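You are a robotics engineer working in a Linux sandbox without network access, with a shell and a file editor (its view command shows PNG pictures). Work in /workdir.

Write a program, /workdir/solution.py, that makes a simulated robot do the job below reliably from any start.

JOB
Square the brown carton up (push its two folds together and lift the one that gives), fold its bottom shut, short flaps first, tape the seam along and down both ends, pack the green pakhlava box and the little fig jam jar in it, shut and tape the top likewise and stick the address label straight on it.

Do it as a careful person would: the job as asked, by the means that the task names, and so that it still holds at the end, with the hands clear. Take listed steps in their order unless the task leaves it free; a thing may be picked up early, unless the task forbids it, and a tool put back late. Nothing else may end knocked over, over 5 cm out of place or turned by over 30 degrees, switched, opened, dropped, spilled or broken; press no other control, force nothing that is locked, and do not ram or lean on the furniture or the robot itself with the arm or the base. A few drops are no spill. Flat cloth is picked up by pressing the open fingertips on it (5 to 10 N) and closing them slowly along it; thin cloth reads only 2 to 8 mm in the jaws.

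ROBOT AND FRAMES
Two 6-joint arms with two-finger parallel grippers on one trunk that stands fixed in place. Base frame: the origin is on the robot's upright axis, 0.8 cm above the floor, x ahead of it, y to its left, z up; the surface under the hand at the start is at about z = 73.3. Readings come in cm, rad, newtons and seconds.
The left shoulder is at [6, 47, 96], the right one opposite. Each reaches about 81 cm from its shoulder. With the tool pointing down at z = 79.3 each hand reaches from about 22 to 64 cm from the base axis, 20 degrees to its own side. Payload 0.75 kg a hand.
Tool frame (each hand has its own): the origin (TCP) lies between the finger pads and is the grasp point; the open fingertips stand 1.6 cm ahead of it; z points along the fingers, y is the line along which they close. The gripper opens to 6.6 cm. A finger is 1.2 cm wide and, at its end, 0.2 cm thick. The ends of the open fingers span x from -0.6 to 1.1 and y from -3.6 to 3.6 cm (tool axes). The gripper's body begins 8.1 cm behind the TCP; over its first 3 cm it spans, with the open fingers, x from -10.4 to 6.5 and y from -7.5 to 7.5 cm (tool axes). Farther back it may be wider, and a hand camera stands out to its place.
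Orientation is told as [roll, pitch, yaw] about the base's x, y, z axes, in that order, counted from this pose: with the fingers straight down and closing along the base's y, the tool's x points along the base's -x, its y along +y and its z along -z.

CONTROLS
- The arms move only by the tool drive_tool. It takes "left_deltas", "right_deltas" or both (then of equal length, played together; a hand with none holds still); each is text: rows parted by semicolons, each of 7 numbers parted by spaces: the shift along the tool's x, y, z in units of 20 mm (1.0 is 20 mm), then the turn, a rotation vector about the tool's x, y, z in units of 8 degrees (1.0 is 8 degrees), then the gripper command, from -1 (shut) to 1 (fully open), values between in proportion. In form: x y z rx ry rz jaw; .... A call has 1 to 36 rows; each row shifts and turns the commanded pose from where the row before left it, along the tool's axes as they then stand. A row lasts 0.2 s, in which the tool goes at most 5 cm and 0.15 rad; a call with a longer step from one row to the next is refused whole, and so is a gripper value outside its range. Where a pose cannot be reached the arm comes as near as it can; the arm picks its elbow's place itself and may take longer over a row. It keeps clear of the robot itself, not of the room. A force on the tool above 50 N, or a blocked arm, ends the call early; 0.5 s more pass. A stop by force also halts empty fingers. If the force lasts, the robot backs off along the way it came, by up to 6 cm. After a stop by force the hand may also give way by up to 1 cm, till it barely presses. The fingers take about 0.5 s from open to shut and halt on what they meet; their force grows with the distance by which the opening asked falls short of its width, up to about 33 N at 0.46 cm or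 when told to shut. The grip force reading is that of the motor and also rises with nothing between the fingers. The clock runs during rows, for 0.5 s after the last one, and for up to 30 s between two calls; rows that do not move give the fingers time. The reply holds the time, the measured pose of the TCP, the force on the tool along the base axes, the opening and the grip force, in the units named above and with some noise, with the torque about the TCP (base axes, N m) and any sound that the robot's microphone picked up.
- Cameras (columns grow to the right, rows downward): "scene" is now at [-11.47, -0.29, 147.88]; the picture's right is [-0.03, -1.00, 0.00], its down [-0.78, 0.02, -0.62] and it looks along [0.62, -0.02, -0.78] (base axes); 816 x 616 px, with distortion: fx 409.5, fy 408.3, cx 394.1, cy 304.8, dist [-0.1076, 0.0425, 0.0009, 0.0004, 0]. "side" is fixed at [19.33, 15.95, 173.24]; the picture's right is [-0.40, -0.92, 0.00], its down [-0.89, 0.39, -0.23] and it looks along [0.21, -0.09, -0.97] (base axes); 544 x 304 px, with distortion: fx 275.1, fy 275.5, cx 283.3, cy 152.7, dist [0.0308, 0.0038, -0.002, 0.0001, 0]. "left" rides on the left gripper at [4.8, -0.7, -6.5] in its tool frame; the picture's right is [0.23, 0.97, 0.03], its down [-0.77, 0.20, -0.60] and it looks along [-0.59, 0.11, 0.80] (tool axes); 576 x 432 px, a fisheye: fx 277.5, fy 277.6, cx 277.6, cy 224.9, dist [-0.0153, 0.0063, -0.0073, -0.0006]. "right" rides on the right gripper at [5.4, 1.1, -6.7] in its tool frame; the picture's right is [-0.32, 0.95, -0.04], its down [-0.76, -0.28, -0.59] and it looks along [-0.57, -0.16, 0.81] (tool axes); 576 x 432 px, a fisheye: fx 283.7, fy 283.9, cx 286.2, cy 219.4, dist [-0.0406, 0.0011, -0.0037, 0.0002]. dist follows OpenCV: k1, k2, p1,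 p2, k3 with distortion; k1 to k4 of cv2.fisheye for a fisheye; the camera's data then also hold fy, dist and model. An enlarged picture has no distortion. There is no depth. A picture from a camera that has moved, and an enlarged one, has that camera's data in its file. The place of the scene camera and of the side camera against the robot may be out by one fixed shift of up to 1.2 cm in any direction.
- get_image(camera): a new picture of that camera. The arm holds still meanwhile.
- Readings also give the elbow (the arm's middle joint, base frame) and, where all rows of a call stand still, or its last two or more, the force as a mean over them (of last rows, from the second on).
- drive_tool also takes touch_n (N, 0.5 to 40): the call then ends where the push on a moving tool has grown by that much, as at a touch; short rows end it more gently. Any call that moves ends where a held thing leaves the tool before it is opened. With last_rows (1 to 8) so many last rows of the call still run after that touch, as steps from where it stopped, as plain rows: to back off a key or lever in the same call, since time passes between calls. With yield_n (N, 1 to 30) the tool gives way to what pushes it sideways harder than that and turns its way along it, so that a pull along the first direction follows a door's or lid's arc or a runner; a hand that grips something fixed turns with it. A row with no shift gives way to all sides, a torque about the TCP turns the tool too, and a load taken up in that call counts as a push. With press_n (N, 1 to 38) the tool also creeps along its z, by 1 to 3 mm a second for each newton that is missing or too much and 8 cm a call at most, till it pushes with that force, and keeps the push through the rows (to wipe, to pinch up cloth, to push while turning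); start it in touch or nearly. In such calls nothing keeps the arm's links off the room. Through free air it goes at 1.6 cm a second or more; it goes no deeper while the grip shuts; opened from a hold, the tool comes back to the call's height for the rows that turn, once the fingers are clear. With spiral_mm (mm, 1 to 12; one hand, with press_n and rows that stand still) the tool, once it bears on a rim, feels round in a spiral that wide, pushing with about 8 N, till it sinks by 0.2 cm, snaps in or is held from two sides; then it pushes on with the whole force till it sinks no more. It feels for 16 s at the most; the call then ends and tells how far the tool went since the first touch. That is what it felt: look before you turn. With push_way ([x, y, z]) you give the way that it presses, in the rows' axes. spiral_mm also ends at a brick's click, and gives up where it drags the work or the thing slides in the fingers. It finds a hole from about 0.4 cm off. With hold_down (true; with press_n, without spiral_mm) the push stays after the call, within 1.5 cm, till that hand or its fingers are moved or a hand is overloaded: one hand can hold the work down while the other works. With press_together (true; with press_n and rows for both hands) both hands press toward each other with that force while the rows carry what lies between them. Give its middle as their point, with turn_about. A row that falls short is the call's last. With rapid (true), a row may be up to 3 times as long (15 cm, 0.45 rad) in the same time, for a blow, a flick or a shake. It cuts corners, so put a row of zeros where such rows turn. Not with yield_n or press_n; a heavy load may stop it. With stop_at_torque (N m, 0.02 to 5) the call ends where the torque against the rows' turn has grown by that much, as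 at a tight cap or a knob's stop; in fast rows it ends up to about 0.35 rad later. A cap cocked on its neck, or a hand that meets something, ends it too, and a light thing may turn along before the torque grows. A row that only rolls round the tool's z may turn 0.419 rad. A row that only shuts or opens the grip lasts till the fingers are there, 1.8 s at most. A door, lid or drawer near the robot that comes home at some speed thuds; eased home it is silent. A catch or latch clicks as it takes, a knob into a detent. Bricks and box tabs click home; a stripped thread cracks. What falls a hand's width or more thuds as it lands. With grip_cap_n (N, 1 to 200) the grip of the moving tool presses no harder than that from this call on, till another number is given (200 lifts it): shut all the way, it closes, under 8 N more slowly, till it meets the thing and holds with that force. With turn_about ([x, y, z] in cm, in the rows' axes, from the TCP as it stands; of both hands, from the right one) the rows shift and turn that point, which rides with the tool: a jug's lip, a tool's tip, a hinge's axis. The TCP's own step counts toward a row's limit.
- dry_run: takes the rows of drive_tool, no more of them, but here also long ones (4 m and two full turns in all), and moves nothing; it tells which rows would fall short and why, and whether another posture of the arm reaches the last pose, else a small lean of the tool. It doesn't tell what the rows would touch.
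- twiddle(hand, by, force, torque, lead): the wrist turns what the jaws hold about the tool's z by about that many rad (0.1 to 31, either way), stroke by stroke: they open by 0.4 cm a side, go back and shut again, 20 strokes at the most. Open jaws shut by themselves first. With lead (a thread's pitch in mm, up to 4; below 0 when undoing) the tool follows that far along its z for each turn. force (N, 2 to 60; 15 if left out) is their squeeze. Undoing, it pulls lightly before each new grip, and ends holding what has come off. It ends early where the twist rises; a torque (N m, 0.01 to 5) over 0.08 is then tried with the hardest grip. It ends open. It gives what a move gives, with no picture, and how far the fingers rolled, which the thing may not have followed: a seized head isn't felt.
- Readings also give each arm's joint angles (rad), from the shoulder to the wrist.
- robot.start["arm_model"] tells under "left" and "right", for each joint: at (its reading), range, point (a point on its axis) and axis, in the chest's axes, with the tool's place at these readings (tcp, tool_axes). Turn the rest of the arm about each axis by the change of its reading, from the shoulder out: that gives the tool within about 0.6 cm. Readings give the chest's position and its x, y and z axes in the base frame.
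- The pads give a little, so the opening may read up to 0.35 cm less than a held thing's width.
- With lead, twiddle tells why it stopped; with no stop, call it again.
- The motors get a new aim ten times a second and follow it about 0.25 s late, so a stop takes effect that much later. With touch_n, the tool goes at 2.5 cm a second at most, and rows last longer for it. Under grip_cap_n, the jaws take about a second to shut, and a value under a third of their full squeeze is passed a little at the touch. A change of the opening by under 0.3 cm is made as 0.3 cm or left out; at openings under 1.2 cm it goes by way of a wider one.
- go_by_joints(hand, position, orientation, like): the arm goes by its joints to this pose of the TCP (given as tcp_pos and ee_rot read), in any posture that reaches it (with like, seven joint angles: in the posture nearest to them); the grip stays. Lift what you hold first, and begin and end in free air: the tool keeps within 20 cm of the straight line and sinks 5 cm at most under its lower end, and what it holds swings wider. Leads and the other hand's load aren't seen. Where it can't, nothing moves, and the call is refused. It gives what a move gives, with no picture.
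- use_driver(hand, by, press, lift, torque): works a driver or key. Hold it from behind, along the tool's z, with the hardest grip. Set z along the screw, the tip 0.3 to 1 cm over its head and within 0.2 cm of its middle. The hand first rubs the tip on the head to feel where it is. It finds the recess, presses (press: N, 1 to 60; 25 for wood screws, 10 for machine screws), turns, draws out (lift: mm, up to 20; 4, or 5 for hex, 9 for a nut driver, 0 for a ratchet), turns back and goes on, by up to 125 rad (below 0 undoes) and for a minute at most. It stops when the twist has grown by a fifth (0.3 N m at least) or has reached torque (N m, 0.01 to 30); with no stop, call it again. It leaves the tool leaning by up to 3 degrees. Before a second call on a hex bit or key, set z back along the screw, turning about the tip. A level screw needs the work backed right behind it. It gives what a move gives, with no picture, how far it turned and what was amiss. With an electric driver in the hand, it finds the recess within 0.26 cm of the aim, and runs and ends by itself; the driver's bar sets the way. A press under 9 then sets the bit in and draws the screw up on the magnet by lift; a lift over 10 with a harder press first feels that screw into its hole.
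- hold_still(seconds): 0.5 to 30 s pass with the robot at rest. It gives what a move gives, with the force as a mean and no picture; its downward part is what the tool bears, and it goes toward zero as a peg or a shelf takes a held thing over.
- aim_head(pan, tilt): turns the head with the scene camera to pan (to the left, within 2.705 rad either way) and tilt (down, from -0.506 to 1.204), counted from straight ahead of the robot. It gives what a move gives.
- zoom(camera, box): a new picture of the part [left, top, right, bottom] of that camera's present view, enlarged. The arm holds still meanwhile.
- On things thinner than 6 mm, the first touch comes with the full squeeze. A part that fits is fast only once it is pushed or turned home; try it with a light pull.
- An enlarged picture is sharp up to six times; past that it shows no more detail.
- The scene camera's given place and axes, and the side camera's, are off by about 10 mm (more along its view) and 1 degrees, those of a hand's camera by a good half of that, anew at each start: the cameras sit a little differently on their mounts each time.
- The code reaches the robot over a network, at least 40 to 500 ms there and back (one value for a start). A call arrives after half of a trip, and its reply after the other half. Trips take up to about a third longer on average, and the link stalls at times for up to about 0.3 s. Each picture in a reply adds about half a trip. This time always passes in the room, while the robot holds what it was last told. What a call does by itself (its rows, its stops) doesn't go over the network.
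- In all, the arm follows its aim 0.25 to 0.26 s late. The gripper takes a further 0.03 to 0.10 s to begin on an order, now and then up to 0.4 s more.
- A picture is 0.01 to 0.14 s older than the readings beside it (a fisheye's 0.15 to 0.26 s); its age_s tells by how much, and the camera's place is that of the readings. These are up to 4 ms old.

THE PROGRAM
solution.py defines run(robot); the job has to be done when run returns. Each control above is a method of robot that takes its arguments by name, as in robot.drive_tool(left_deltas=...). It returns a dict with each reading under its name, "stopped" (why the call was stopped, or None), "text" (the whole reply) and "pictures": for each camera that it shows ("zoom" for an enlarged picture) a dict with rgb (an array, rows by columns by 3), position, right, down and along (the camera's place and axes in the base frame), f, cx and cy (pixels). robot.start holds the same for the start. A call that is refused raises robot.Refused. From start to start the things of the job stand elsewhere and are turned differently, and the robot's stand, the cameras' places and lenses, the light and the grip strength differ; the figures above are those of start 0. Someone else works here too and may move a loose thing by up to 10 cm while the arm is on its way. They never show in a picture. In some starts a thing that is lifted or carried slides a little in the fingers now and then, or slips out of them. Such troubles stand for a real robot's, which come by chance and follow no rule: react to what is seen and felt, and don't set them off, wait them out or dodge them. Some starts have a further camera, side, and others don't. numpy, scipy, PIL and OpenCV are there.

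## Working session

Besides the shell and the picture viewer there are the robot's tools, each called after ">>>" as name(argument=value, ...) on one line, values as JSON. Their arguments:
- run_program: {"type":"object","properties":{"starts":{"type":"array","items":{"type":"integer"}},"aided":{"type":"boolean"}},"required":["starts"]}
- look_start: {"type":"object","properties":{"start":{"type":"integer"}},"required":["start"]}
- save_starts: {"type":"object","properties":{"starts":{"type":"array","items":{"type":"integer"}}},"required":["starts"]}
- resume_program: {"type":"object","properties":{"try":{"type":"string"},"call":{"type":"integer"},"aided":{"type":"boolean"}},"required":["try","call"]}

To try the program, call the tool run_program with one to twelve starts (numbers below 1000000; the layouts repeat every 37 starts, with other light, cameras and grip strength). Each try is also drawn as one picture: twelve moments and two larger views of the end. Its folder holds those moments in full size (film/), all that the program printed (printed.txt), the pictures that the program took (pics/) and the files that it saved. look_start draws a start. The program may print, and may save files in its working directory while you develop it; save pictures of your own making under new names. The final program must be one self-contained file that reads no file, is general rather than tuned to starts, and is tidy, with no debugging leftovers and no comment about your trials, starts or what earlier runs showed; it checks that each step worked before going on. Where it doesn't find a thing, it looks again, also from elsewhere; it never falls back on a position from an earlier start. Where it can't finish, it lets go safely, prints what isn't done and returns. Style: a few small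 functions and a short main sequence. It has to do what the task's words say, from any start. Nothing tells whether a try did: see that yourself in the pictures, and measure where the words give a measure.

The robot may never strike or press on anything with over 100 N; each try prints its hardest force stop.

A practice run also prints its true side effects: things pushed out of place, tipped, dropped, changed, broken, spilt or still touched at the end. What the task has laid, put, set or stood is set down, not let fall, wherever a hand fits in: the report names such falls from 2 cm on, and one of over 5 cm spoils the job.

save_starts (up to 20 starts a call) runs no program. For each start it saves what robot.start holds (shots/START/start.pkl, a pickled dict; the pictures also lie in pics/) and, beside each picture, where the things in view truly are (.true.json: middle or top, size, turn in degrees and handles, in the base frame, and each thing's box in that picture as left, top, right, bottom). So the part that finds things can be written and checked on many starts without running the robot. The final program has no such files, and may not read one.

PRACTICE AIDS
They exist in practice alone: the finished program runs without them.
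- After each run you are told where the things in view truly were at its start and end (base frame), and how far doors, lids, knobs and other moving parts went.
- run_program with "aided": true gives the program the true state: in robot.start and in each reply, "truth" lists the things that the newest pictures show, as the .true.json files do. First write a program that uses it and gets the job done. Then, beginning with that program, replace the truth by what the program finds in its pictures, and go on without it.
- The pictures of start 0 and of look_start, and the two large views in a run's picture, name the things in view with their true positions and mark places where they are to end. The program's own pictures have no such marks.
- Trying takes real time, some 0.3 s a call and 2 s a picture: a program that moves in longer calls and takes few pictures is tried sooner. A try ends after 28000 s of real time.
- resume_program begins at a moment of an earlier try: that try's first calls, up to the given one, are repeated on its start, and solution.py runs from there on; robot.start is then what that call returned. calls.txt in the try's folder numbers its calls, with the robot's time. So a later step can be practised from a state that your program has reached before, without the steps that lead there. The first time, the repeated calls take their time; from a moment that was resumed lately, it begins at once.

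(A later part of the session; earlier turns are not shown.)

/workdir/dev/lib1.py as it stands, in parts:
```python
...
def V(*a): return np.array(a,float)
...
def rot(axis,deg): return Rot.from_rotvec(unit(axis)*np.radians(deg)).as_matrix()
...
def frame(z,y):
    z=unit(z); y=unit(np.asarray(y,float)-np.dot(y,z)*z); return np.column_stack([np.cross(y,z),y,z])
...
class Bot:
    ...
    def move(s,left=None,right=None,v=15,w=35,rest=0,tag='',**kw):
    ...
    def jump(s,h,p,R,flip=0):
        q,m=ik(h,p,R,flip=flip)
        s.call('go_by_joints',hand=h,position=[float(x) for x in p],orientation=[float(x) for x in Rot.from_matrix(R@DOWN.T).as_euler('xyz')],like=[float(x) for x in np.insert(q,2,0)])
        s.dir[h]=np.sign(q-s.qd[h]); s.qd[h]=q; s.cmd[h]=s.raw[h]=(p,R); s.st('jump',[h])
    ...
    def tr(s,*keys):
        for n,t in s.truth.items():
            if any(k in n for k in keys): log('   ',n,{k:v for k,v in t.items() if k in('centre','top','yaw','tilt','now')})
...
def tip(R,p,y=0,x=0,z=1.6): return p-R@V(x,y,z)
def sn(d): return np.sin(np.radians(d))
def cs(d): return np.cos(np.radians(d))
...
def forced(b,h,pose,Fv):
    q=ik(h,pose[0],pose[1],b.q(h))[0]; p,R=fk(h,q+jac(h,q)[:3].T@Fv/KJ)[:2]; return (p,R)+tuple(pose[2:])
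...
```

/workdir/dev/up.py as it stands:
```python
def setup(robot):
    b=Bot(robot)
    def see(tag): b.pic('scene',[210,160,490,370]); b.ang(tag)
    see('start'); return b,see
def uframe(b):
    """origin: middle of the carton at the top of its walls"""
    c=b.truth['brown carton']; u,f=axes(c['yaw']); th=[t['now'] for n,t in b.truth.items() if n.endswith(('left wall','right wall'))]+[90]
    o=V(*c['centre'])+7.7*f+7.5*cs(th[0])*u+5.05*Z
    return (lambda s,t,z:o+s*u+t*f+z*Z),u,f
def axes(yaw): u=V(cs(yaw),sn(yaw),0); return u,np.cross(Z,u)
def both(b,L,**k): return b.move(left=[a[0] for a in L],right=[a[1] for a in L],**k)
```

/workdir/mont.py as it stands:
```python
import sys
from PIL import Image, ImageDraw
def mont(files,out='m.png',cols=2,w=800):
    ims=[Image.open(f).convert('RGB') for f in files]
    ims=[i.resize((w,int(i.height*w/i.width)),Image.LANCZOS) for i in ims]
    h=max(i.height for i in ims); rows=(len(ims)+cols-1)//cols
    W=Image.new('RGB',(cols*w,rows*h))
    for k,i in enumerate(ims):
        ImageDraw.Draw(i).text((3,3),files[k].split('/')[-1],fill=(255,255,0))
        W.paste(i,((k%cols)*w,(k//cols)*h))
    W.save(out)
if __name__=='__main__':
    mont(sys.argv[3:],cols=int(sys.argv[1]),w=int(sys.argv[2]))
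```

```bash
cd /workdir && ls && ls dev
```

```text
bot.sh
dev
last.sh
m.png
mont.py
pics
runs
shots
solution.py
start0
e1.py
e10.py
e11.py
e12.py
e13.py
e14.py
e15.py
e16.py
e17.py
e18.py
e19.py
e2.py
e20.py
e21.py
e22.py
e23.py
e24.py
e3.py
e4.py
e5.py
e6.py
e7.py
e8.py
e9.py
fake.py
gun.py
kin.py
lib0.py
lib1.py
sq.py
sysid.py
tp.py
up.py
vw.py
```

```bash
cd /workdir && cat dev/lib1.py dev/up.py dev/e24.py dev/fake.py bot.sh last.sh
```

```text
import numpy as np, cv2, pickle
from scipy.spatial.transform import Rotation as Rot
DOWN=np.diag([-1.,1.,-1.])
LOG=open('log.txt','w'); REC=open('rec.pkl','wb')
np.set_printoptions(precision=2,suppress=True,linewidth=200)
def log(*a): print(*a,file=LOG,flush=True)
def F(v,n=1): return ','.join('%.*f'%(n,x) for x in v) if v is not None else '-'
def V(*a): return np.array(a,float)
def unit(v): v=np.asarray(v,float); return v/np.linalg.norm(v)
def rot(axis,deg): return Rot.from_rotvec(unit(axis)*np.radians(deg)).as_matrix()
X,Y,Z=np.eye(3)
def frame(z,y):
    z=unit(z); y=unit(np.asarray(y,float)-np.dot(y,z)*z); return np.column_stack([np.cross(y,z),y,z])
SHOULDER={'left':V(6,47,96),'right':V(6,-47,96)}
QLO=V(-2.96,-1.72,0.125,-2.96,-1.74,-2.96); QHI=V(2.96,1.13,3.01,2.96,2.11,2.96)
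UP_LEN,UP_ANG,FORE,HAND=np.hypot(5.955,30),np.arctan2(5.955,30),30.,19.97
def _r(ax,a): return Rot.from_rotvec(ax*a).as_matrix()
TOOL0=np.column_stack([-Z,Y,X])
def sgn(h): return V(-1,1,1,-1,1,-1) if h=='left' else np.ones(6)
def fk(h,q):
    q=np.asarray(q)*sgn(h); A=_r(Z,q[0]); e=SHOULDER[h]+A@_r(Y,q[1]+UP_ANG)@Z*UP_LEN
    B=A@_r(Y,q[1]+q[2]-np.pi/2); w=e+B@X*FORE
    C=B@_r(X,q[3])@_r(Y,q[4])@_r(X,q[5]); return w+C@X*HAND,C@TOOL0,e,w
def ik(h,p,R,near=None,flip=None):
    """returns q, margin (rad; <0 unreachable)"""
    w=p-R[:,2]*HAND-SHOULDER[h]; a=np.arctan2(w[1],w[0]); r=np.hypot(w[0],w[1]); d=np.linalg.norm(w)
    c=(d*d-UP_LEN**2-FORE**2)/(2*UP_LEN*FORE); bend=np.arccos(np.clip(c,-1,1))
    up=np.arctan2(r,w[2])-np.arctan2(FORE*np.sin(bend),UP_LEN+FORE*np.cos(bend))
    C=(_r(Z,a)@_r(Y,up+bend-np.pi/2)).T@R@TOOL0.T
    q5=np.arccos(np.clip(C[0,0],-1,1)); q4=np.arctan2(C[1,0],-C[2,0]); q6=np.arctan2(C[0,1],C[0,2])
    wrap=lambda x:(x+np.pi)%(2*np.pi)-np.pi
    S=[V(a,up-UP_ANG,bend+UP_ANG,wrap(q4+k*np.pi),q5*(1-2*k),wrap(q6+k*np.pi))*sgn(h) for k in(0,1)]
    if near is not None:
        S=[near+wrap(s-near) for s in S]; q=min(S,key=lambda s:np.abs(s-near).sum())
    else: q=S[flip or 0]
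    return q,min((q-QLO).min(),(QHI-q).min(),(59.5-d)/10)
SAG=V(0,2.6,2.7,10,5,0)/1000; DRAG=V(2,3,3,2,4,2.5)/1000; LOAD_DRAG=V(0,1.4,1.4,4,0,0)/1000
def gravity(h,q,load):
    U=lambda q:(lambda p,R,e,w:((.3+load)*p+.7*e+.9*w)[2])(*fk(h,q))
    return (V(*[U(q+d) for d in 1e-4*np.eye(6)])-U(q))*981
class Bot:
    def __init__(s,robot):
        s.r=robot; s.last=robot.start; s.cmd={}; s.raw={}; s.jaw={}; s.n=0; s.dir={}; s.load={}; s.qd={}
        for h in('left','right'):
            s.sync(h); s.jaw[h]=s.last[h+'_gripper_width'] if s.last[h+'_grasp_force']<8 else 0; s.load[h]=0
        if 'RESUME' in globals(): s.__dict__.update(pickle.loads(RESUME))
    def sync(s,h): s.cmd[h]=s.raw[h]=s.pose(h); s.dir[h]=np.zeros(6); s.qd[h]=s.q(h)
    def pose(s,h): return V(*s.last[h+'_tcp_pos']),Rot.from_euler('xyz',s.last[h+'_ee_rot']).as_matrix()@DOWN
    def q(s,h): return np.delete(V(*s.last[h+'_joint angles']),2)
    def call(s,name,**k):
        r=getattr(s.r,name)(**k); s.n+=1
        if 'clock' in r and 'left_tcp_pos' in r: s.last=r
        return r
    def st(s,tag='',hands=('left','right')):
        for h in hands:
            p,R=s.pose(h); pickle.dump((s.n,tag,h,s.raw[h],{k:v for k,v in s.last.items() if k.startswith(h)}),REC); REC.flush()
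            log(s.n,tag,h[0],'p',F(p),'e',F(p-s.cmd[h][0]),'F',F(s.last[h+'_ft_force'],0),'w',s.last[h+'_gripper_width'])
    def move(s,left=None,right=None,v=15,w=35,rest=0,tag='',**kw):
        paths={h:([q] if isinstance(q,tuple) else q) for h,q in(('left',left),('right',right)) if q is not None}
        n=max(len(q) for q in paths.values()); seq={h:[] for h in paths}; v=min(v,17); w=min(w,34)
        cur={h:(*s.cmd[h],s.jaw[h]) for h in paths}
        for i in range(n):
            goal={}; k=1
            for h,q in paths.items():
                g=(tuple(q[min(i,len(q)-1)])+(None,None))[:3]
                goal[h]=tuple(c if a is None else a for a,c in zip(g,cur[h]))
                k=max(k,np.linalg.norm(goal[h][0]-cur[h][0])/(v*.2),np.degrees(Rot.from_matrix(cur[h][1].T@goal[h][1]).magnitude())/(w*.2))
            k=int(np.ceil(k-1e-6))
            for h in paths:
                rv=Rot.from_matrix(cur[h][1].T@goal[h][1]).as_rotvec()
                for j in range(1,k+1):
                    p,R=cur[h][0]+(goal[h][0]-cur[h][0])*j/k,cur[h][1]@Rot.from_rotvec(rv*j/k).as_matrix()
                    q,m=ik(h,p,R,s.qd[h])
                    if m<0: log('UNREACHABLE',tag,h,i,p,q,m); raise SystemError('reach')
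                    if np.abs(q-s.qd[h]).max()>.6: log('fast joint',tag,h,i,s.qd[h],q)
                    s.dir[h]=np.clip(s.dir[h]+(q-s.qd[h])/.003,-1,1); s.qd[h]=q; g=gravity(h,q,s.load[h])
                    seq[h].append((*fk(h,q+g*SAG+s.dir[h]*(DRAG+abs(g)*LOAD_DRAG))[:2],cur[h][2]+(goal[h][2]-cur[h][2])*j/k,(p,R)))
            cur=goal
        for h in seq: seq[h]+=[seq[h][-1]]*rest
        N=len(next(iter(seq.values())))
        for a in range(0,N,36):
            args={}
            for h in seq:
                p,R=s.raw[h]; rows=[]
                for q,Q,j,want in seq[h][a:a+36]:
                    d,r=R.T@(q-p),Rot.from_matrix(R.T@Q).as_rotvec(); k=max(1,np.linalg.norm(d)/4.9,np.linalg.norm(r)/.148)
                    rows.append(' '.join('%.4f'%x for x in[*d/k/2,*np.degrees(r)/k/8,np.clip(j/3.3-1,-1,1)])); p,R=p+R@d/k,R@Rot.from_rotvec(r/k).as_matrix()
                args[h+'_deltas']=';'.join(rows); s.raw[h]=(p,R); s.cmd[h]=want; s.jaw[h]=j
            s.call('drive_tool',**args,**kw)
            s.st(tag,seq)
            extra=[l for l in s.last['text'].split('\n') if not l.startswith(('clock','left_','right_','left joints','right joints','chest','head','stops so'))]
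            if extra: log('   TEXT',extra)
            if s.last['stopped']:
                for h in seq: s.sync(h)
                return False
        return True
    def jpath(s,h,p,R,w=None,flip=None):
        q0=ik(h,*s.cmd[h],s.q(h))[0]
        S=[ik(h,p,R,flip=k) for k in((0,1) if flip is None else (flip,))]
        q1=min(S,key=lambda a:np.abs(a[0]-q0).sum()+100*(a[1]<0))[0]
        n=int(np.abs((q1-q0)*V(1.5,1.5,1.5,1,1,1)).max()/.065)+1
        return [(*fk(h,q0+(q1-q0)*i/n)[:2],w) for i in range(1,n+1)]
    def jump(s,h,p,R,flip=0):
        q,m=ik(h,p,R,flip=flip)
        s.call('go_by_joints',hand=h,position=[float(x) for x in p],orientation=[float(x) for x in Rot.from_matrix(R@DOWN.T).as_euler('xyz')],like=[float(x) for x in np.insert(q,2,0)])
        s.dir[h]=np.sign(q-s.qd[h]); s.qd[h]=q; s.cmd[h]=s.raw[h]=(p,R); s.st('jump',[h])
    def pic(s,cam='scene',box=None):
        r=s.call('get_image',camera=cam) if box is None else s.call('zoom',camera=cam,box=[int(x) for x in box])
        s.truth={t['name']:t for t in r.get('truth',[])}
        pickle.dump({**s.last,'pictures':None,'bot':{k:getattr(s,k) for k in('cmd','raw','jaw','dir','load','qd')},'truth':r.get('truth',[])},open('state%d.pkl'%s.n,'wb'))
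        return r['pictures']['zoom' if box is not None else cam]
    def tr(s,*keys):
        for n,t in s.truth.items():
            if any(k in n for k in keys): log('   ',n,{k:v for k,v in t.items() if k in('centre','top','yaw','tilt','now')})
    def ang(s,tag=''):
        c=s.truth.get('brown carton',{})
        log(' ',s.n,'TRUTH',tag,F(c.get('centre')),c.get('yaw'),c.get('tilt'),' '.join(sorted(''.join(w[0] for w in n.split()[2:4])[::-1]+'=%d'%t['now'] for n,t in s.truth.items() if t.get('now'))))
def tip(R,p,y=0,x=0,z=1.6): return p-R@V(x,y,z)
def sn(d): return np.sin(np.radians(d))
def cs(d): return np.cos(np.radians(d))
def jac(h,q):
    p,R=fk(h,q)[:2]; J=np.zeros((6,6))
    for i in range(6):
        p2,R2=fk(h,q+np.eye(6)[i]*1e-5)[:2]; J[:3,i]=(p2-p)/100/1e-5; J[3:,i]=Rot.from_matrix(R2@R.T).as_rotvec()/1e-5
    return J
def recs(f):
    out=[]; f=open(f,'rb')
    while True:
        try: out.append(pickle.load(f))
        except EOFError: return out
KJ=V(70,265,227,78,45,10.4)
def forced(b,h,pose,Fv):
    q=ik(h,pose[0],pose[1],b.q(h))[0]; p,R=fk(h,q+jac(h,q)[:3].T@Fv/KJ)[:2]; return (p,R)+tuple(pose[2:])
def camR(c): return np.array([c['right'],c['down'],c['along']],float)
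def project(c,P):
    q=(np.asarray(P,float)-c['position'])@camR(c).T; x,y=q[...,0]/q[...,2],q[...,1]/q[...,2]; r2=x*x+y*y; d=c.get('dist')
    if c.get('model')=='fisheye':
        r=np.hypot(q[...,0],q[...,1])+1e-9; t=np.arctan2(r,q[...,2]); k=t*(1+d[0]*t**2+d[1]*t**4+d[2]*t**6+d[3]*t**8)/r; x,y=q[...,0]*k,q[...,1]*k
    elif d is not None:
        k=1+d[0]*r2+d[1]*r2**2+d[4]*r2**3; x,y=x*k+2*d[2]*x*y+d[3]*(r2+2*x*x),y*k+d[2]*(r2+2*y*y)+2*d[3]*x*y
    return np.stack([c['f']*x+c['cx'],c.get('fy',c['f'])*y+c['cy']],-1)
def rectify(c,o,ex,ey,w,h,res):
    i,j=np.meshgrid(np.arange(int(w*res)),np.arange(int(h*res)))
    uv=project(c,o+(i/res-w/2)[...,None]*ex+(j/res-h/2)[...,None]*ey).astype(np.float32)
    return cv2.remap(np.ascontiguousarray(c['rgb']),uv[...,0],uv[...,1],cv2.INTER_LINEAR)
def loadpic(f):
    import json
    c=json.load(open(f[:-4]+'.json')); c['rgb']=cv2.imread(f)[...,::-1].copy()
    for k in('position','right','down','along'): c[k]=V(*c[k])
    return c
def grid(im,w,h,res,step=2):
    im=im.copy()
    for a in np.arange(-(w//2//step)*step,w/2,step):
        x=int((a+w/2)*res); im[::4,x]=(0,255,255); cv2.putText(im,'%g'%a,(x+1,10),0,.35,(0,0,255))
    for a in np.arange(-(h//2//step)*step,h/2,step):
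        y=int((a+h/2)*res); im[y,::4]=(0,255,255); cv2.putText(im,'%g'%-a,(0,y-1),0,.35,(0,0,255))
    return im
def save(f,im): cv2.imwrite(f,np.ascontiguousarray(im[...,::-1]))
def zoomat(b,P,half,cam='scene'):
    c=b.scene; u,v=project(c,P); r=half*c['f']/np.dot(P-c['position'],c['along'])
    return b.pic(cam,[max(u-r,0),max(v-r*.75,0),min(u+r,815),min(v+r*.75,615)])
def setup(robot):
    b=Bot(robot)
    def see(tag): b.pic('scene',[210,160,490,370]); b.ang(tag)
    see('start'); return b,see
def uframe(b):
    """origin: middle of the carton at the top of its walls"""
    c=b.truth['brown carton']; u,f=axes(c['yaw']); th=[t['now'] for n,t in b.truth.items() if n.endswith(('left wall','right wall'))]+[90]
    o=V(*c['centre'])+7.7*f+7.5*cs(th[0])*u+5.05*Z
    return (lambda s,t,z:o+s*u+t*f+z*Z),u,f
def axes(yaw): u=V(cs(yaw),sn(yaw),0); return u,np.cross(Z,u)
def both(b,L,**k): return b.move(left=[a[0] for a in L],right=[a[1] for a in L],**k)
FAKE_EXTRA=[{'name':'brown carton','centre':[33.6,-12.6,86.8],'yaw':-41}]
def hold(b,c,yaw,psi,n,gap=0):
    u,f=axes(yaw); y=rot(u,psi)@f; d=u*cs(24)-Z*sn(24); RL=frame(d-y*(d@y),y)
    a=-u*cs(30)+f*sn(30); RR=frame(a*cs(30)-Z*sn(30),np.cross(Z,a))
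    return forced(b,'left',(tip(RL,c-(11.6+gap)*u),RL,6),u*n),forced(b,'right',(tip(RR,c+(11.7+gap)*u),RR,0),-u*n)
def run(robot):
    b,see=setup(robot); P,u,f=uframe(b); c=P(0,0,-5.5); yaw=-41
    L,R=hold(b,c,yaw,-180,0,3)
    b.move(left=(b.cmd['left'][0]+10*Z,))
    b.jump('left',L[0]+10*Z,L[1],flip=1); b.jump('right',R[0]+5*Z+2*u,R[1])
    both(b,[(L,R),hold(b,c,yaw,-180,0,.5),hold(b,c,yaw,-180,7)],v=5); see('held')
    c1=V(40,-9,74.2+5.9)
    both(b,[hold(b,c+6*Z,yaw,-180,7)]+[hold(b,(c+6*Z)*(1-t)+(c1+11*Z)*t,yaw*(1-t)-60*t,-180+180*t,7) for t in np.linspace(.05,1,20)],v=8,w=25); see('turned')
    both(b,[hold(b,c1-.4*Z,-60,0,7)],v=5)
    both(b,[hold(b,c1,-60,0,0,4),hold(b,c1+17*Z,-60,0,0,4)],v=8); see('released'); b.tr('carton')
"""python3 dev/fake.py START [truth.pkl]: runs solution.py on a kinematic stand-in (reach check only)."""
import sys,os,pickle,json,runpy,numpy as np
from scipy.spatial.transform import Rotation as Rot
os.makedirs('/tmp/fake',exist_ok=True); os.chdir('/tmp/fake')
M=runpy.run_path('/workdir/solution.py'); DOWN=np.diag([-1.,1,-1])
class Fake:
    class Refused(Exception): pass
    def __init__(s,n):
        s.start=pickle.load(open(f'/workdir/shots/{n}/start.pkl','rb'))
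        s.start['truth']=json.load(open(f'/workdir/shots/{n}/pics/000_scene.true.json'))['things']+M.get('FAKE_EXTRA',[])
        if len(sys.argv)>2: s.start={**pickle.load(open('/workdir/'+sys.argv[2],'rb')),'pictures':s.start['pictures']}
        s.start['truth']=M.get('FAKE_EXTRA',[])+s.start['truth']
        s.r=dict(s.start); s.P={h:(np.array(s.r[h+'_tcp_pos']),Rot.from_euler('xyz',s.r[h+'_ee_rot']).as_matrix()@DOWN) for h in('left','right')}
    def drive_tool(s,left_deltas=None,right_deltas=None,**k):
        for h,d in(('left',left_deltas),('right',right_deltas)):
            if not d: continue
            p,R=s.P[h]; q=np.delete(s.r[h+'_joint angles'],2)
            for row in d.split(';'):
                a=np.array(row.split(),float); assert np.linalg.norm(a[:3])<=2.5 and np.linalg.norm(a[3:6])*8<8.6,row
                p=p+R@a[:3]*2; R=R@Rot.from_rotvec(np.radians(a[3:6]*8)).as_matrix(); q=M['ik'](h,p,R,q)[0]
            s.P[h]=p,R; s.r.update({h+'_tcp_pos':list(p),h+'_ee_rot':list(Rot.from_matrix(R@DOWN).as_euler('xyz')),h+'_joint angles':list(np.insert(q,2,0)),h+'_gripper_width':3.3*(a[6]+1)})
        return dict(s.r)
    def go_by_joints(s,hand,position,orientation,like):
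        h=hand; s.P[h]=np.array(position),Rot.from_euler('xyz',orientation).as_matrix()@DOWN
        s.r.update({h+'_tcp_pos':position,h+'_ee_rot':orientation,h+'_joint angles':like}); return dict(s.r)
    def get_image(s,camera): return s.zoom(camera,0)
    def zoom(s,camera,box): return {'pictures':{'zoom':s.start['pictures'][camera],**s.start['pictures']},'truth':s.start['truth']}
    def __getattr__(s,n): return lambda **k:dict(s.r)
try: M['run'](Fake(sys.argv[1])); print('fake ok')
except Exception as e:
    import traceback; print('FAKE FAILED',repr(e),[(f.lineno,f.name) for f in traceback.extract_tb(e.__traceback__)[1:]])
finally: os.system("grep -E 'UNREACH|fast|HIT' log.txt | head -8")
#!/bin/bash
# bot.sh runs/X/stateN.pkl : prints a RESUME line that restores the commanded poses
python3 -c "import pickle,sys; print('RESUME=%r'%pickle.dumps(pickle.load(open('$1','rb'))['bot']))"
#!/bin/bash
# last.sh cols width [pattern]
cd /workdir; d=$(ls -d runs/* | tail -1); echo $d; cat $d/log.txt | cut -c1-${CUT:-190} | tail -${N:-60}; python3 mont.py ${1:-3} ${2:-500} $(ls $d/pics/*.png | grep -v /000_ | grep -E "${3:-.}")
```

>>> resume_program(try="039_start3", call=174, aided=true)

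```text
start 3: the program ran to its end; ended at 303 s after 12 calls; force stops 0; side effects: none; picture: runs/042_start3/film.png
truly, at the start (base frame, cm): brown carton middle [39.1, -11.7, 74.3], turned -72.0 degrees; green pakhlava box middle [34.1, 31.5, 75.9], turned -30.0 degrees; brown carton inside top [34.8, -13.1, 82.0], turned -72.0 degrees; little fig jam jar middle [32.5, 20.8, 76.7], turned -97.0 degrees; address label middle [51.8, 21.5, 81.7], turned -56.0 degrees; brown carton left bottom flap middle [29.9, -10.9, 75.0], turned to 0.0 degrees (shut 90.0, open 0.0); brown carton left wall middle [38.0, -8.4, 75.0], turned to 2.0 degrees (shut 90.0, open 0.0); brown carton front bottom flap middle [30.6, -14.4, 74.3], turned to 0.0 degrees (shut 90.0, open 0.0); brown carton left top flap middle [46.1, -5.8, 75.0], turned to 0.0 degrees (shut 90.0, open 0.0); brown carton front top flap middle [47.5, -9.0, 74.3], turned to 0.0 degrees (shut 90.0, open 0.0); brown carton back bottom flap middle [35.2, -28.7, 75.2], turned to 0.0 degrees (shut 90.0, open 0.0); brown carton back wall middle [43.6, -26.0, 75.2], turned to 178.0 degrees (shut 90.0, open 0.0); label feeder middle [54.0, 22.9, 77.9], turned -56.0 degrees; brown carton back top flap middle [52.1, -23.3, 75.2], turned to 0.0 degrees (shut 90.0, open 0.0)
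truly, at the end (base frame, cm): brown carton middle [33.7, -12.5, 86.8], turned -41.0 degrees; green pakhlava box middle [34.1, 31.5, 75.9], turned -30.0 degrees; brown carton inside top [38.7, -6.8, 91.3], turned -41.0 degrees; little fig jam jar middle [32.5, 20.8, 76.7], turned -97.0 degrees; address label middle [51.8, 21.5, 81.7], turned -56.0 degrees; brown carton left bottom flap middle [33.3, -2.2, 91.5], turned to 89.9 degrees (shut 90.0, open 0.0); brown carton left wall middle [30.5, 0.4, 86.8], turned to 87.6 degrees (shut 90.0, open 0.0); brown carton right wall middle [47.4, -14.3, 86.8], turned to 87.6 degrees (shut 90.0, open 0.0); brown carton back bottom flap middle [41.7, -4.3, 91.9], turned to 90.2 degrees (shut 90.0, open 0.0); brown carton right bottom flap middle [44.6, -11.7, 91.5], turned to 89.9 degrees (shut 90.0, open 0.0); brown carton front bottom flap middle [36.2, -9.7, 91.9], turned to 90.3 degrees (shut 90.0, open 0.0); brown carton back wall middle [44.2, -1.4, 86.8], turned to 92.4 degrees (shut 90.0, open 0.0); brown carton left top flap middle [30.5, 0.4, 78.3], turned to 0.0 degrees (shut 90.0, open 0.0); brown carton right top flap middle [47.3, -14.3, 78.3], turned to -0.0 degrees (shut 90.0, open 0.0); brown carton back top flap middle [44.2, -1.4, 77.9], turned to 0.9 degrees (shut 90.0, open 0.0); red tape gun middle [52.4, -50.6, 77.1], turned 37.0 degrees
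truly, parts that move: brown carton left bottom flap turns from 90 (shut) to 0 (open) degrees: 0 at the start, 0 to 89.9 on the way, 89.9 at the end; brown carton left wall turns from 90 (shut) to 0 (open) degrees: 2 at the start, 2 to 87.6 on the way, 87.6 at the end; brown carton front bottom flap turns from 90 (shut) to 0 (open) degrees: 0 at the start, 0 to 90.3 on the way, 90.3 at the end; brown carton left top flap turns from 90 (shut) to 0 (open) degrees: 0 at the start, 0 to 0 on the way, 0 at the end; brown carton front top flap turns from 90 (shut) to 0 (open) degrees: 0 at the start, 0 to 1.5 on the way, 1.5 at the end; brown carton back bottom flap turns from 90 (shut) to 0 (open) degrees: 0 at the start, 0 to 90.2 on the way, 90.2 at the end; brown carton back wall turns from 90 (shut) to 0 (open) degrees: 178 at the start, 92.4 to 178 on the way, 92.4 at the end; brown carton back top flap turns from 90 (shut) to 0 (open) degrees: 0 at the start, 0 to 0.9 on the way, 0.9 at the end
```

```bash
cd /workdir && N=40 CUT=140 ./last.sh 2 600
```

```text
runs/042_start3
  1 TRUTH start 33.6,-12.6,86.8 -41.0 90 bb=90 bf=90 bl=89 br=89 tb=0 tf=1 wb=92 wl=87 wr=87
2  l p 23.4,7.2,99.6 e 0.0,-0.2,-0.2 F 1,-1,-6 w 6.59
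3 jump l p 26.8,3.6,96.8 e 0.0,0.0,-0.2 F 1,0,2 w 6.59
4 jump r p 51.6,-19.4,90.1 e -0.3,-0.2,-2.1 F 14,3,-4 w 6.59
5  l p 26.7,3.4,89.4 e -3.4,1.6,1.8 F 0,-1,4 w 6.0
5  r p 50.8,-18.1,88.0 e 4.7,-4.2,0.8 F 2,0,2 w 1.31
   TEXT ["left hand out of reach, approached as far as the arm can: row 8 (row 8: the arm would meet the robot's body; short by 0.4 cm and 0
  6 TRUTH held 33.6,-12.6,86.8 -41.0 90 bb=90 bf=90 bl=89 br=89 tb=0 tf=1 wb=92 wl=87 wr=87
7  l p 28.9,4.4,93.5 e -3.5,2.0,1.4 F 0,0,-6 w 6.0
7  r p 49.4,-21.1,91.8 e 4.5,-4.1,-0.7 F 10,2,-3 w 0.0
8  l p 30.1,3.9,93.8 e -3.5,1.9,1.4 F 0,0,-8 w 6.0
8  r p 48.5,-22.6,91.3 e 4.3,-4.0,-0.7 F 10,2,-4 w 0.0
  9 TRUTH turned 33.6,-12.6,86.8 -41.0 90 bb=90 bf=90 bl=89 br=89 tb=0 tf=1 wb=92 wl=87 wr=87
10  l p 29.9,4.1,82.5 e -3.8,2.3,1.4 F -3,5,5 w 6.0
10  r p 48.5,-22.8,80.1 e 4.4,-4.2,-0.5 F -6,-1,4 w 0.0
11  l p 28.3,7.7,99.0 e -3.2,1.9,1.3 F 1,-2,-6 w 6.0
11  r p 52.0,-28.4,97.4 e 4.2,-4.4,-0.5 F 3,1,-5 w 0.0
  12 TRUTH released 33.7,-12.5,86.8 -41.0 90 bb=90 bf=90 bl=89 br=89 tb=0 wb=92 wl=87 wr=87
    brown carton {'centre': [33.7, -12.5, 86.8], 'yaw': -41.0, 'tilt': 90}
    brown carton inside {'top': [38.7, -6.8, 91.3], 'yaw': -41.0}
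    brown carton left bottom flap {'centre': [33.3, -2.2, 91.5], 'now': 89.9}
    brown carton left wall {'centre': [30.5, 0.4, 86.8], 'now': 87.6}
    brown carton right wall {'centre': [47.4, -14.3, 86.8], 'now': 87.6}
    brown carton back bottom flap {'centre': [41.7, -4.3, 91.9], 'now': 90.2}
    brown carton right bottom flap {'centre': [44.6, -11.7, 91.5], 'now': 89.9}
    brown carton front bottom flap {'centre': [36.2, -9.7, 91.9], 'now': 90.3}
    brown carton back wall {'centre': [44.2, -1.4, 86.8], 'now': 92.4}
    brown carton left top flap {'centre': [30.5, 0.4, 78.3], 'now': 0.0}
    brown carton right top flap {'centre': [47.3, -14.3, 78.3], 'now': -0.0}
    brown carton back top flap {'centre': [44.2, -1.4, 77.9], 'now': 0.9}
```

View /workdir/m.png

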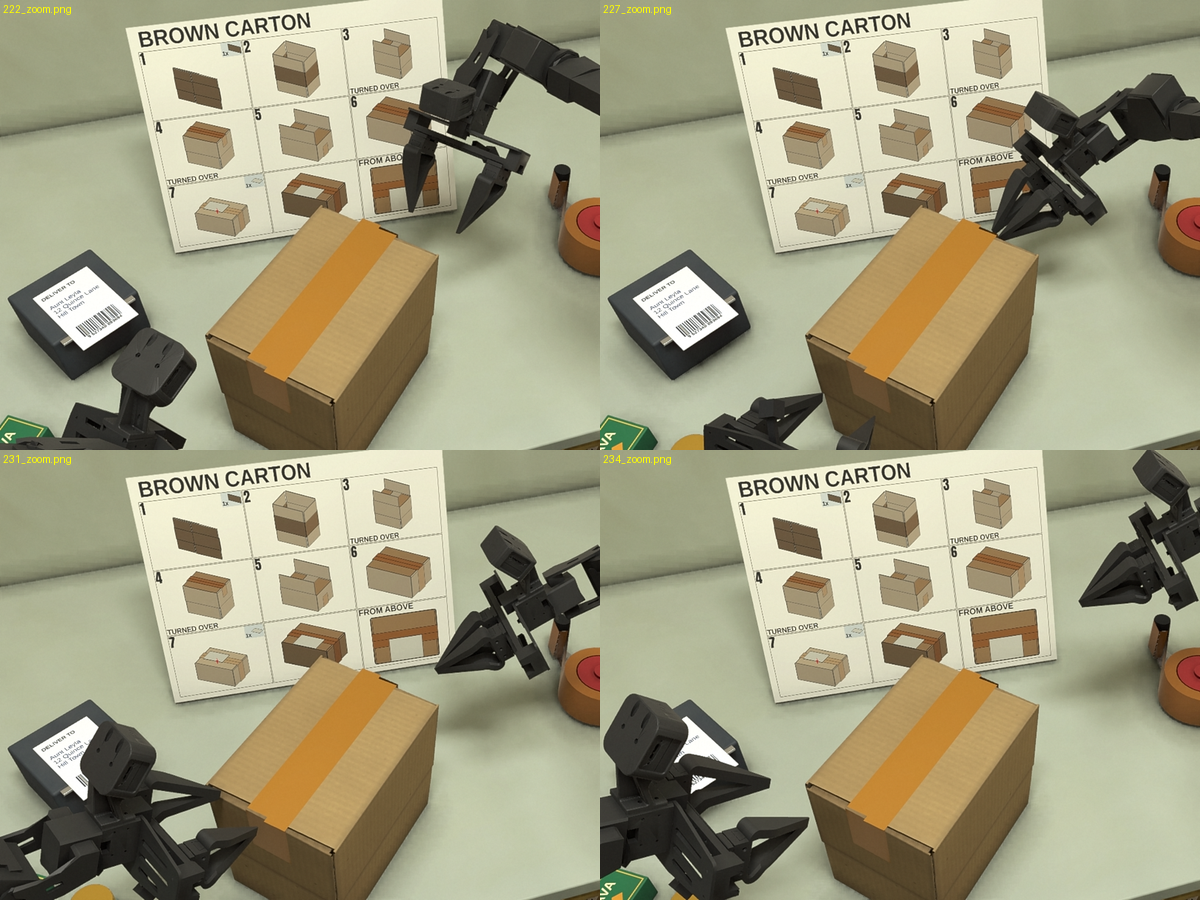

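```bash
cd /workdir && cat > dev/e24.py <<'EOF'
FAKE_EXTRA=[{'name':'brown carton','centre':[33.6,-12.6,86.8],'yaw':-41}]
def hold(b,c,yaw,psi,n,gap=0):
    u,f=axes(yaw); y=rot(u,psi)@f; d=u*cs(24)-Z*sn(24); RL=frame(d-y*(d@y),y)
    a=-u*cs(30)+f*sn(30); RR=frame(a*cs(30)-Z*sn(30),np.cross(Z,a))
    return forced(b,'left',(tip(RL,c-(11.6+gap)*u),RL,6),u*n),forced(b,'right',(tip(RR,c+(11.7+gap)*u),RR,0),-u*n)
def run(robot):
    b,see=setup(robot); P,u,f=uframe(b); c=P(0,0,-5.5); yaw=-41
    L,R=hold(b,c,yaw,0,0,3)
    b.move(left=(b.cmd['left'][0]+10*Z,))
    b.jump('left',L[0]+10*Z,L[1],flip=1); b.jump('right',R[0]+5*Z+2*u,R[1])
    c1=V(40,-9,c[2])
    both(b,[(L,R),hold(b,c,yaw,0,0,.5),hold(b,c,yaw,0,7),hold(b,c+Z,yaw,0,7),hold(b,c1+Z,-60,0,7),hold(b,c1,-60,0,7),hold(b,c1,-60,0,0,4)],v=5); see('moved')
    P,u,f=uframe(b); c=c1; yaw=-60
    L,R=hold(b,c,yaw,-180,0,3)
    b.move(left=(b.cmd['left'][0]+10*Z,))
    b.jump('left',L[0]+10*Z,L[1],flip=1)
    both(b,[(L,R),hold(b,c,yaw,-180,0,.5),hold(b,c,yaw,-180,7)],v=5); see('held')
    c1=V(40,-9,74.2+5.9)
    both(b,[hold(b,c+6*Z,yaw,-180,7)]+[hold(b,(c+6*Z)*(1-t)+(c1+11*Z)*t,yaw*(1-t)-60*t,-180+180*t,7) for t in np.linspace(.05,1,20)],v=8,w=25); see('turned')
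    both(b,[hold(b,c1-.4*Z,-60,0,7)],v=5)
    both(b,[hold(b,c1,-60,0,0,4),hold(b,c1+17*Z,-60,0,0,4)],v=8); see('released'); b.tr('carton')
EOF
cat dev/lib1.py dev/up.py dev/e24.py > solution.py; ./bot.sh runs/039_start3/state17.pkl >> solution.py; python3 dev/fake.py 3 runs/039_start3/state17.pkl; grep TEXT runs/042_start3/log.txt
```

```text
UNREACHABLE  left 0 [31.97  4.91 96.  ] [ 1.    0.13  2.21 -0.12 -0.35 -3.05] -0.08543411851699023
FAKE FAILED SystemError('reach') [(189, 'run'), (172, 'both'), (74, 'move')]
   TEXT ["left hand out of reach, approached as far as the arm can: row 8 (row 8: the arm would meet the robot's body; short by 0.4 cm and 0.0 rad)"]
```

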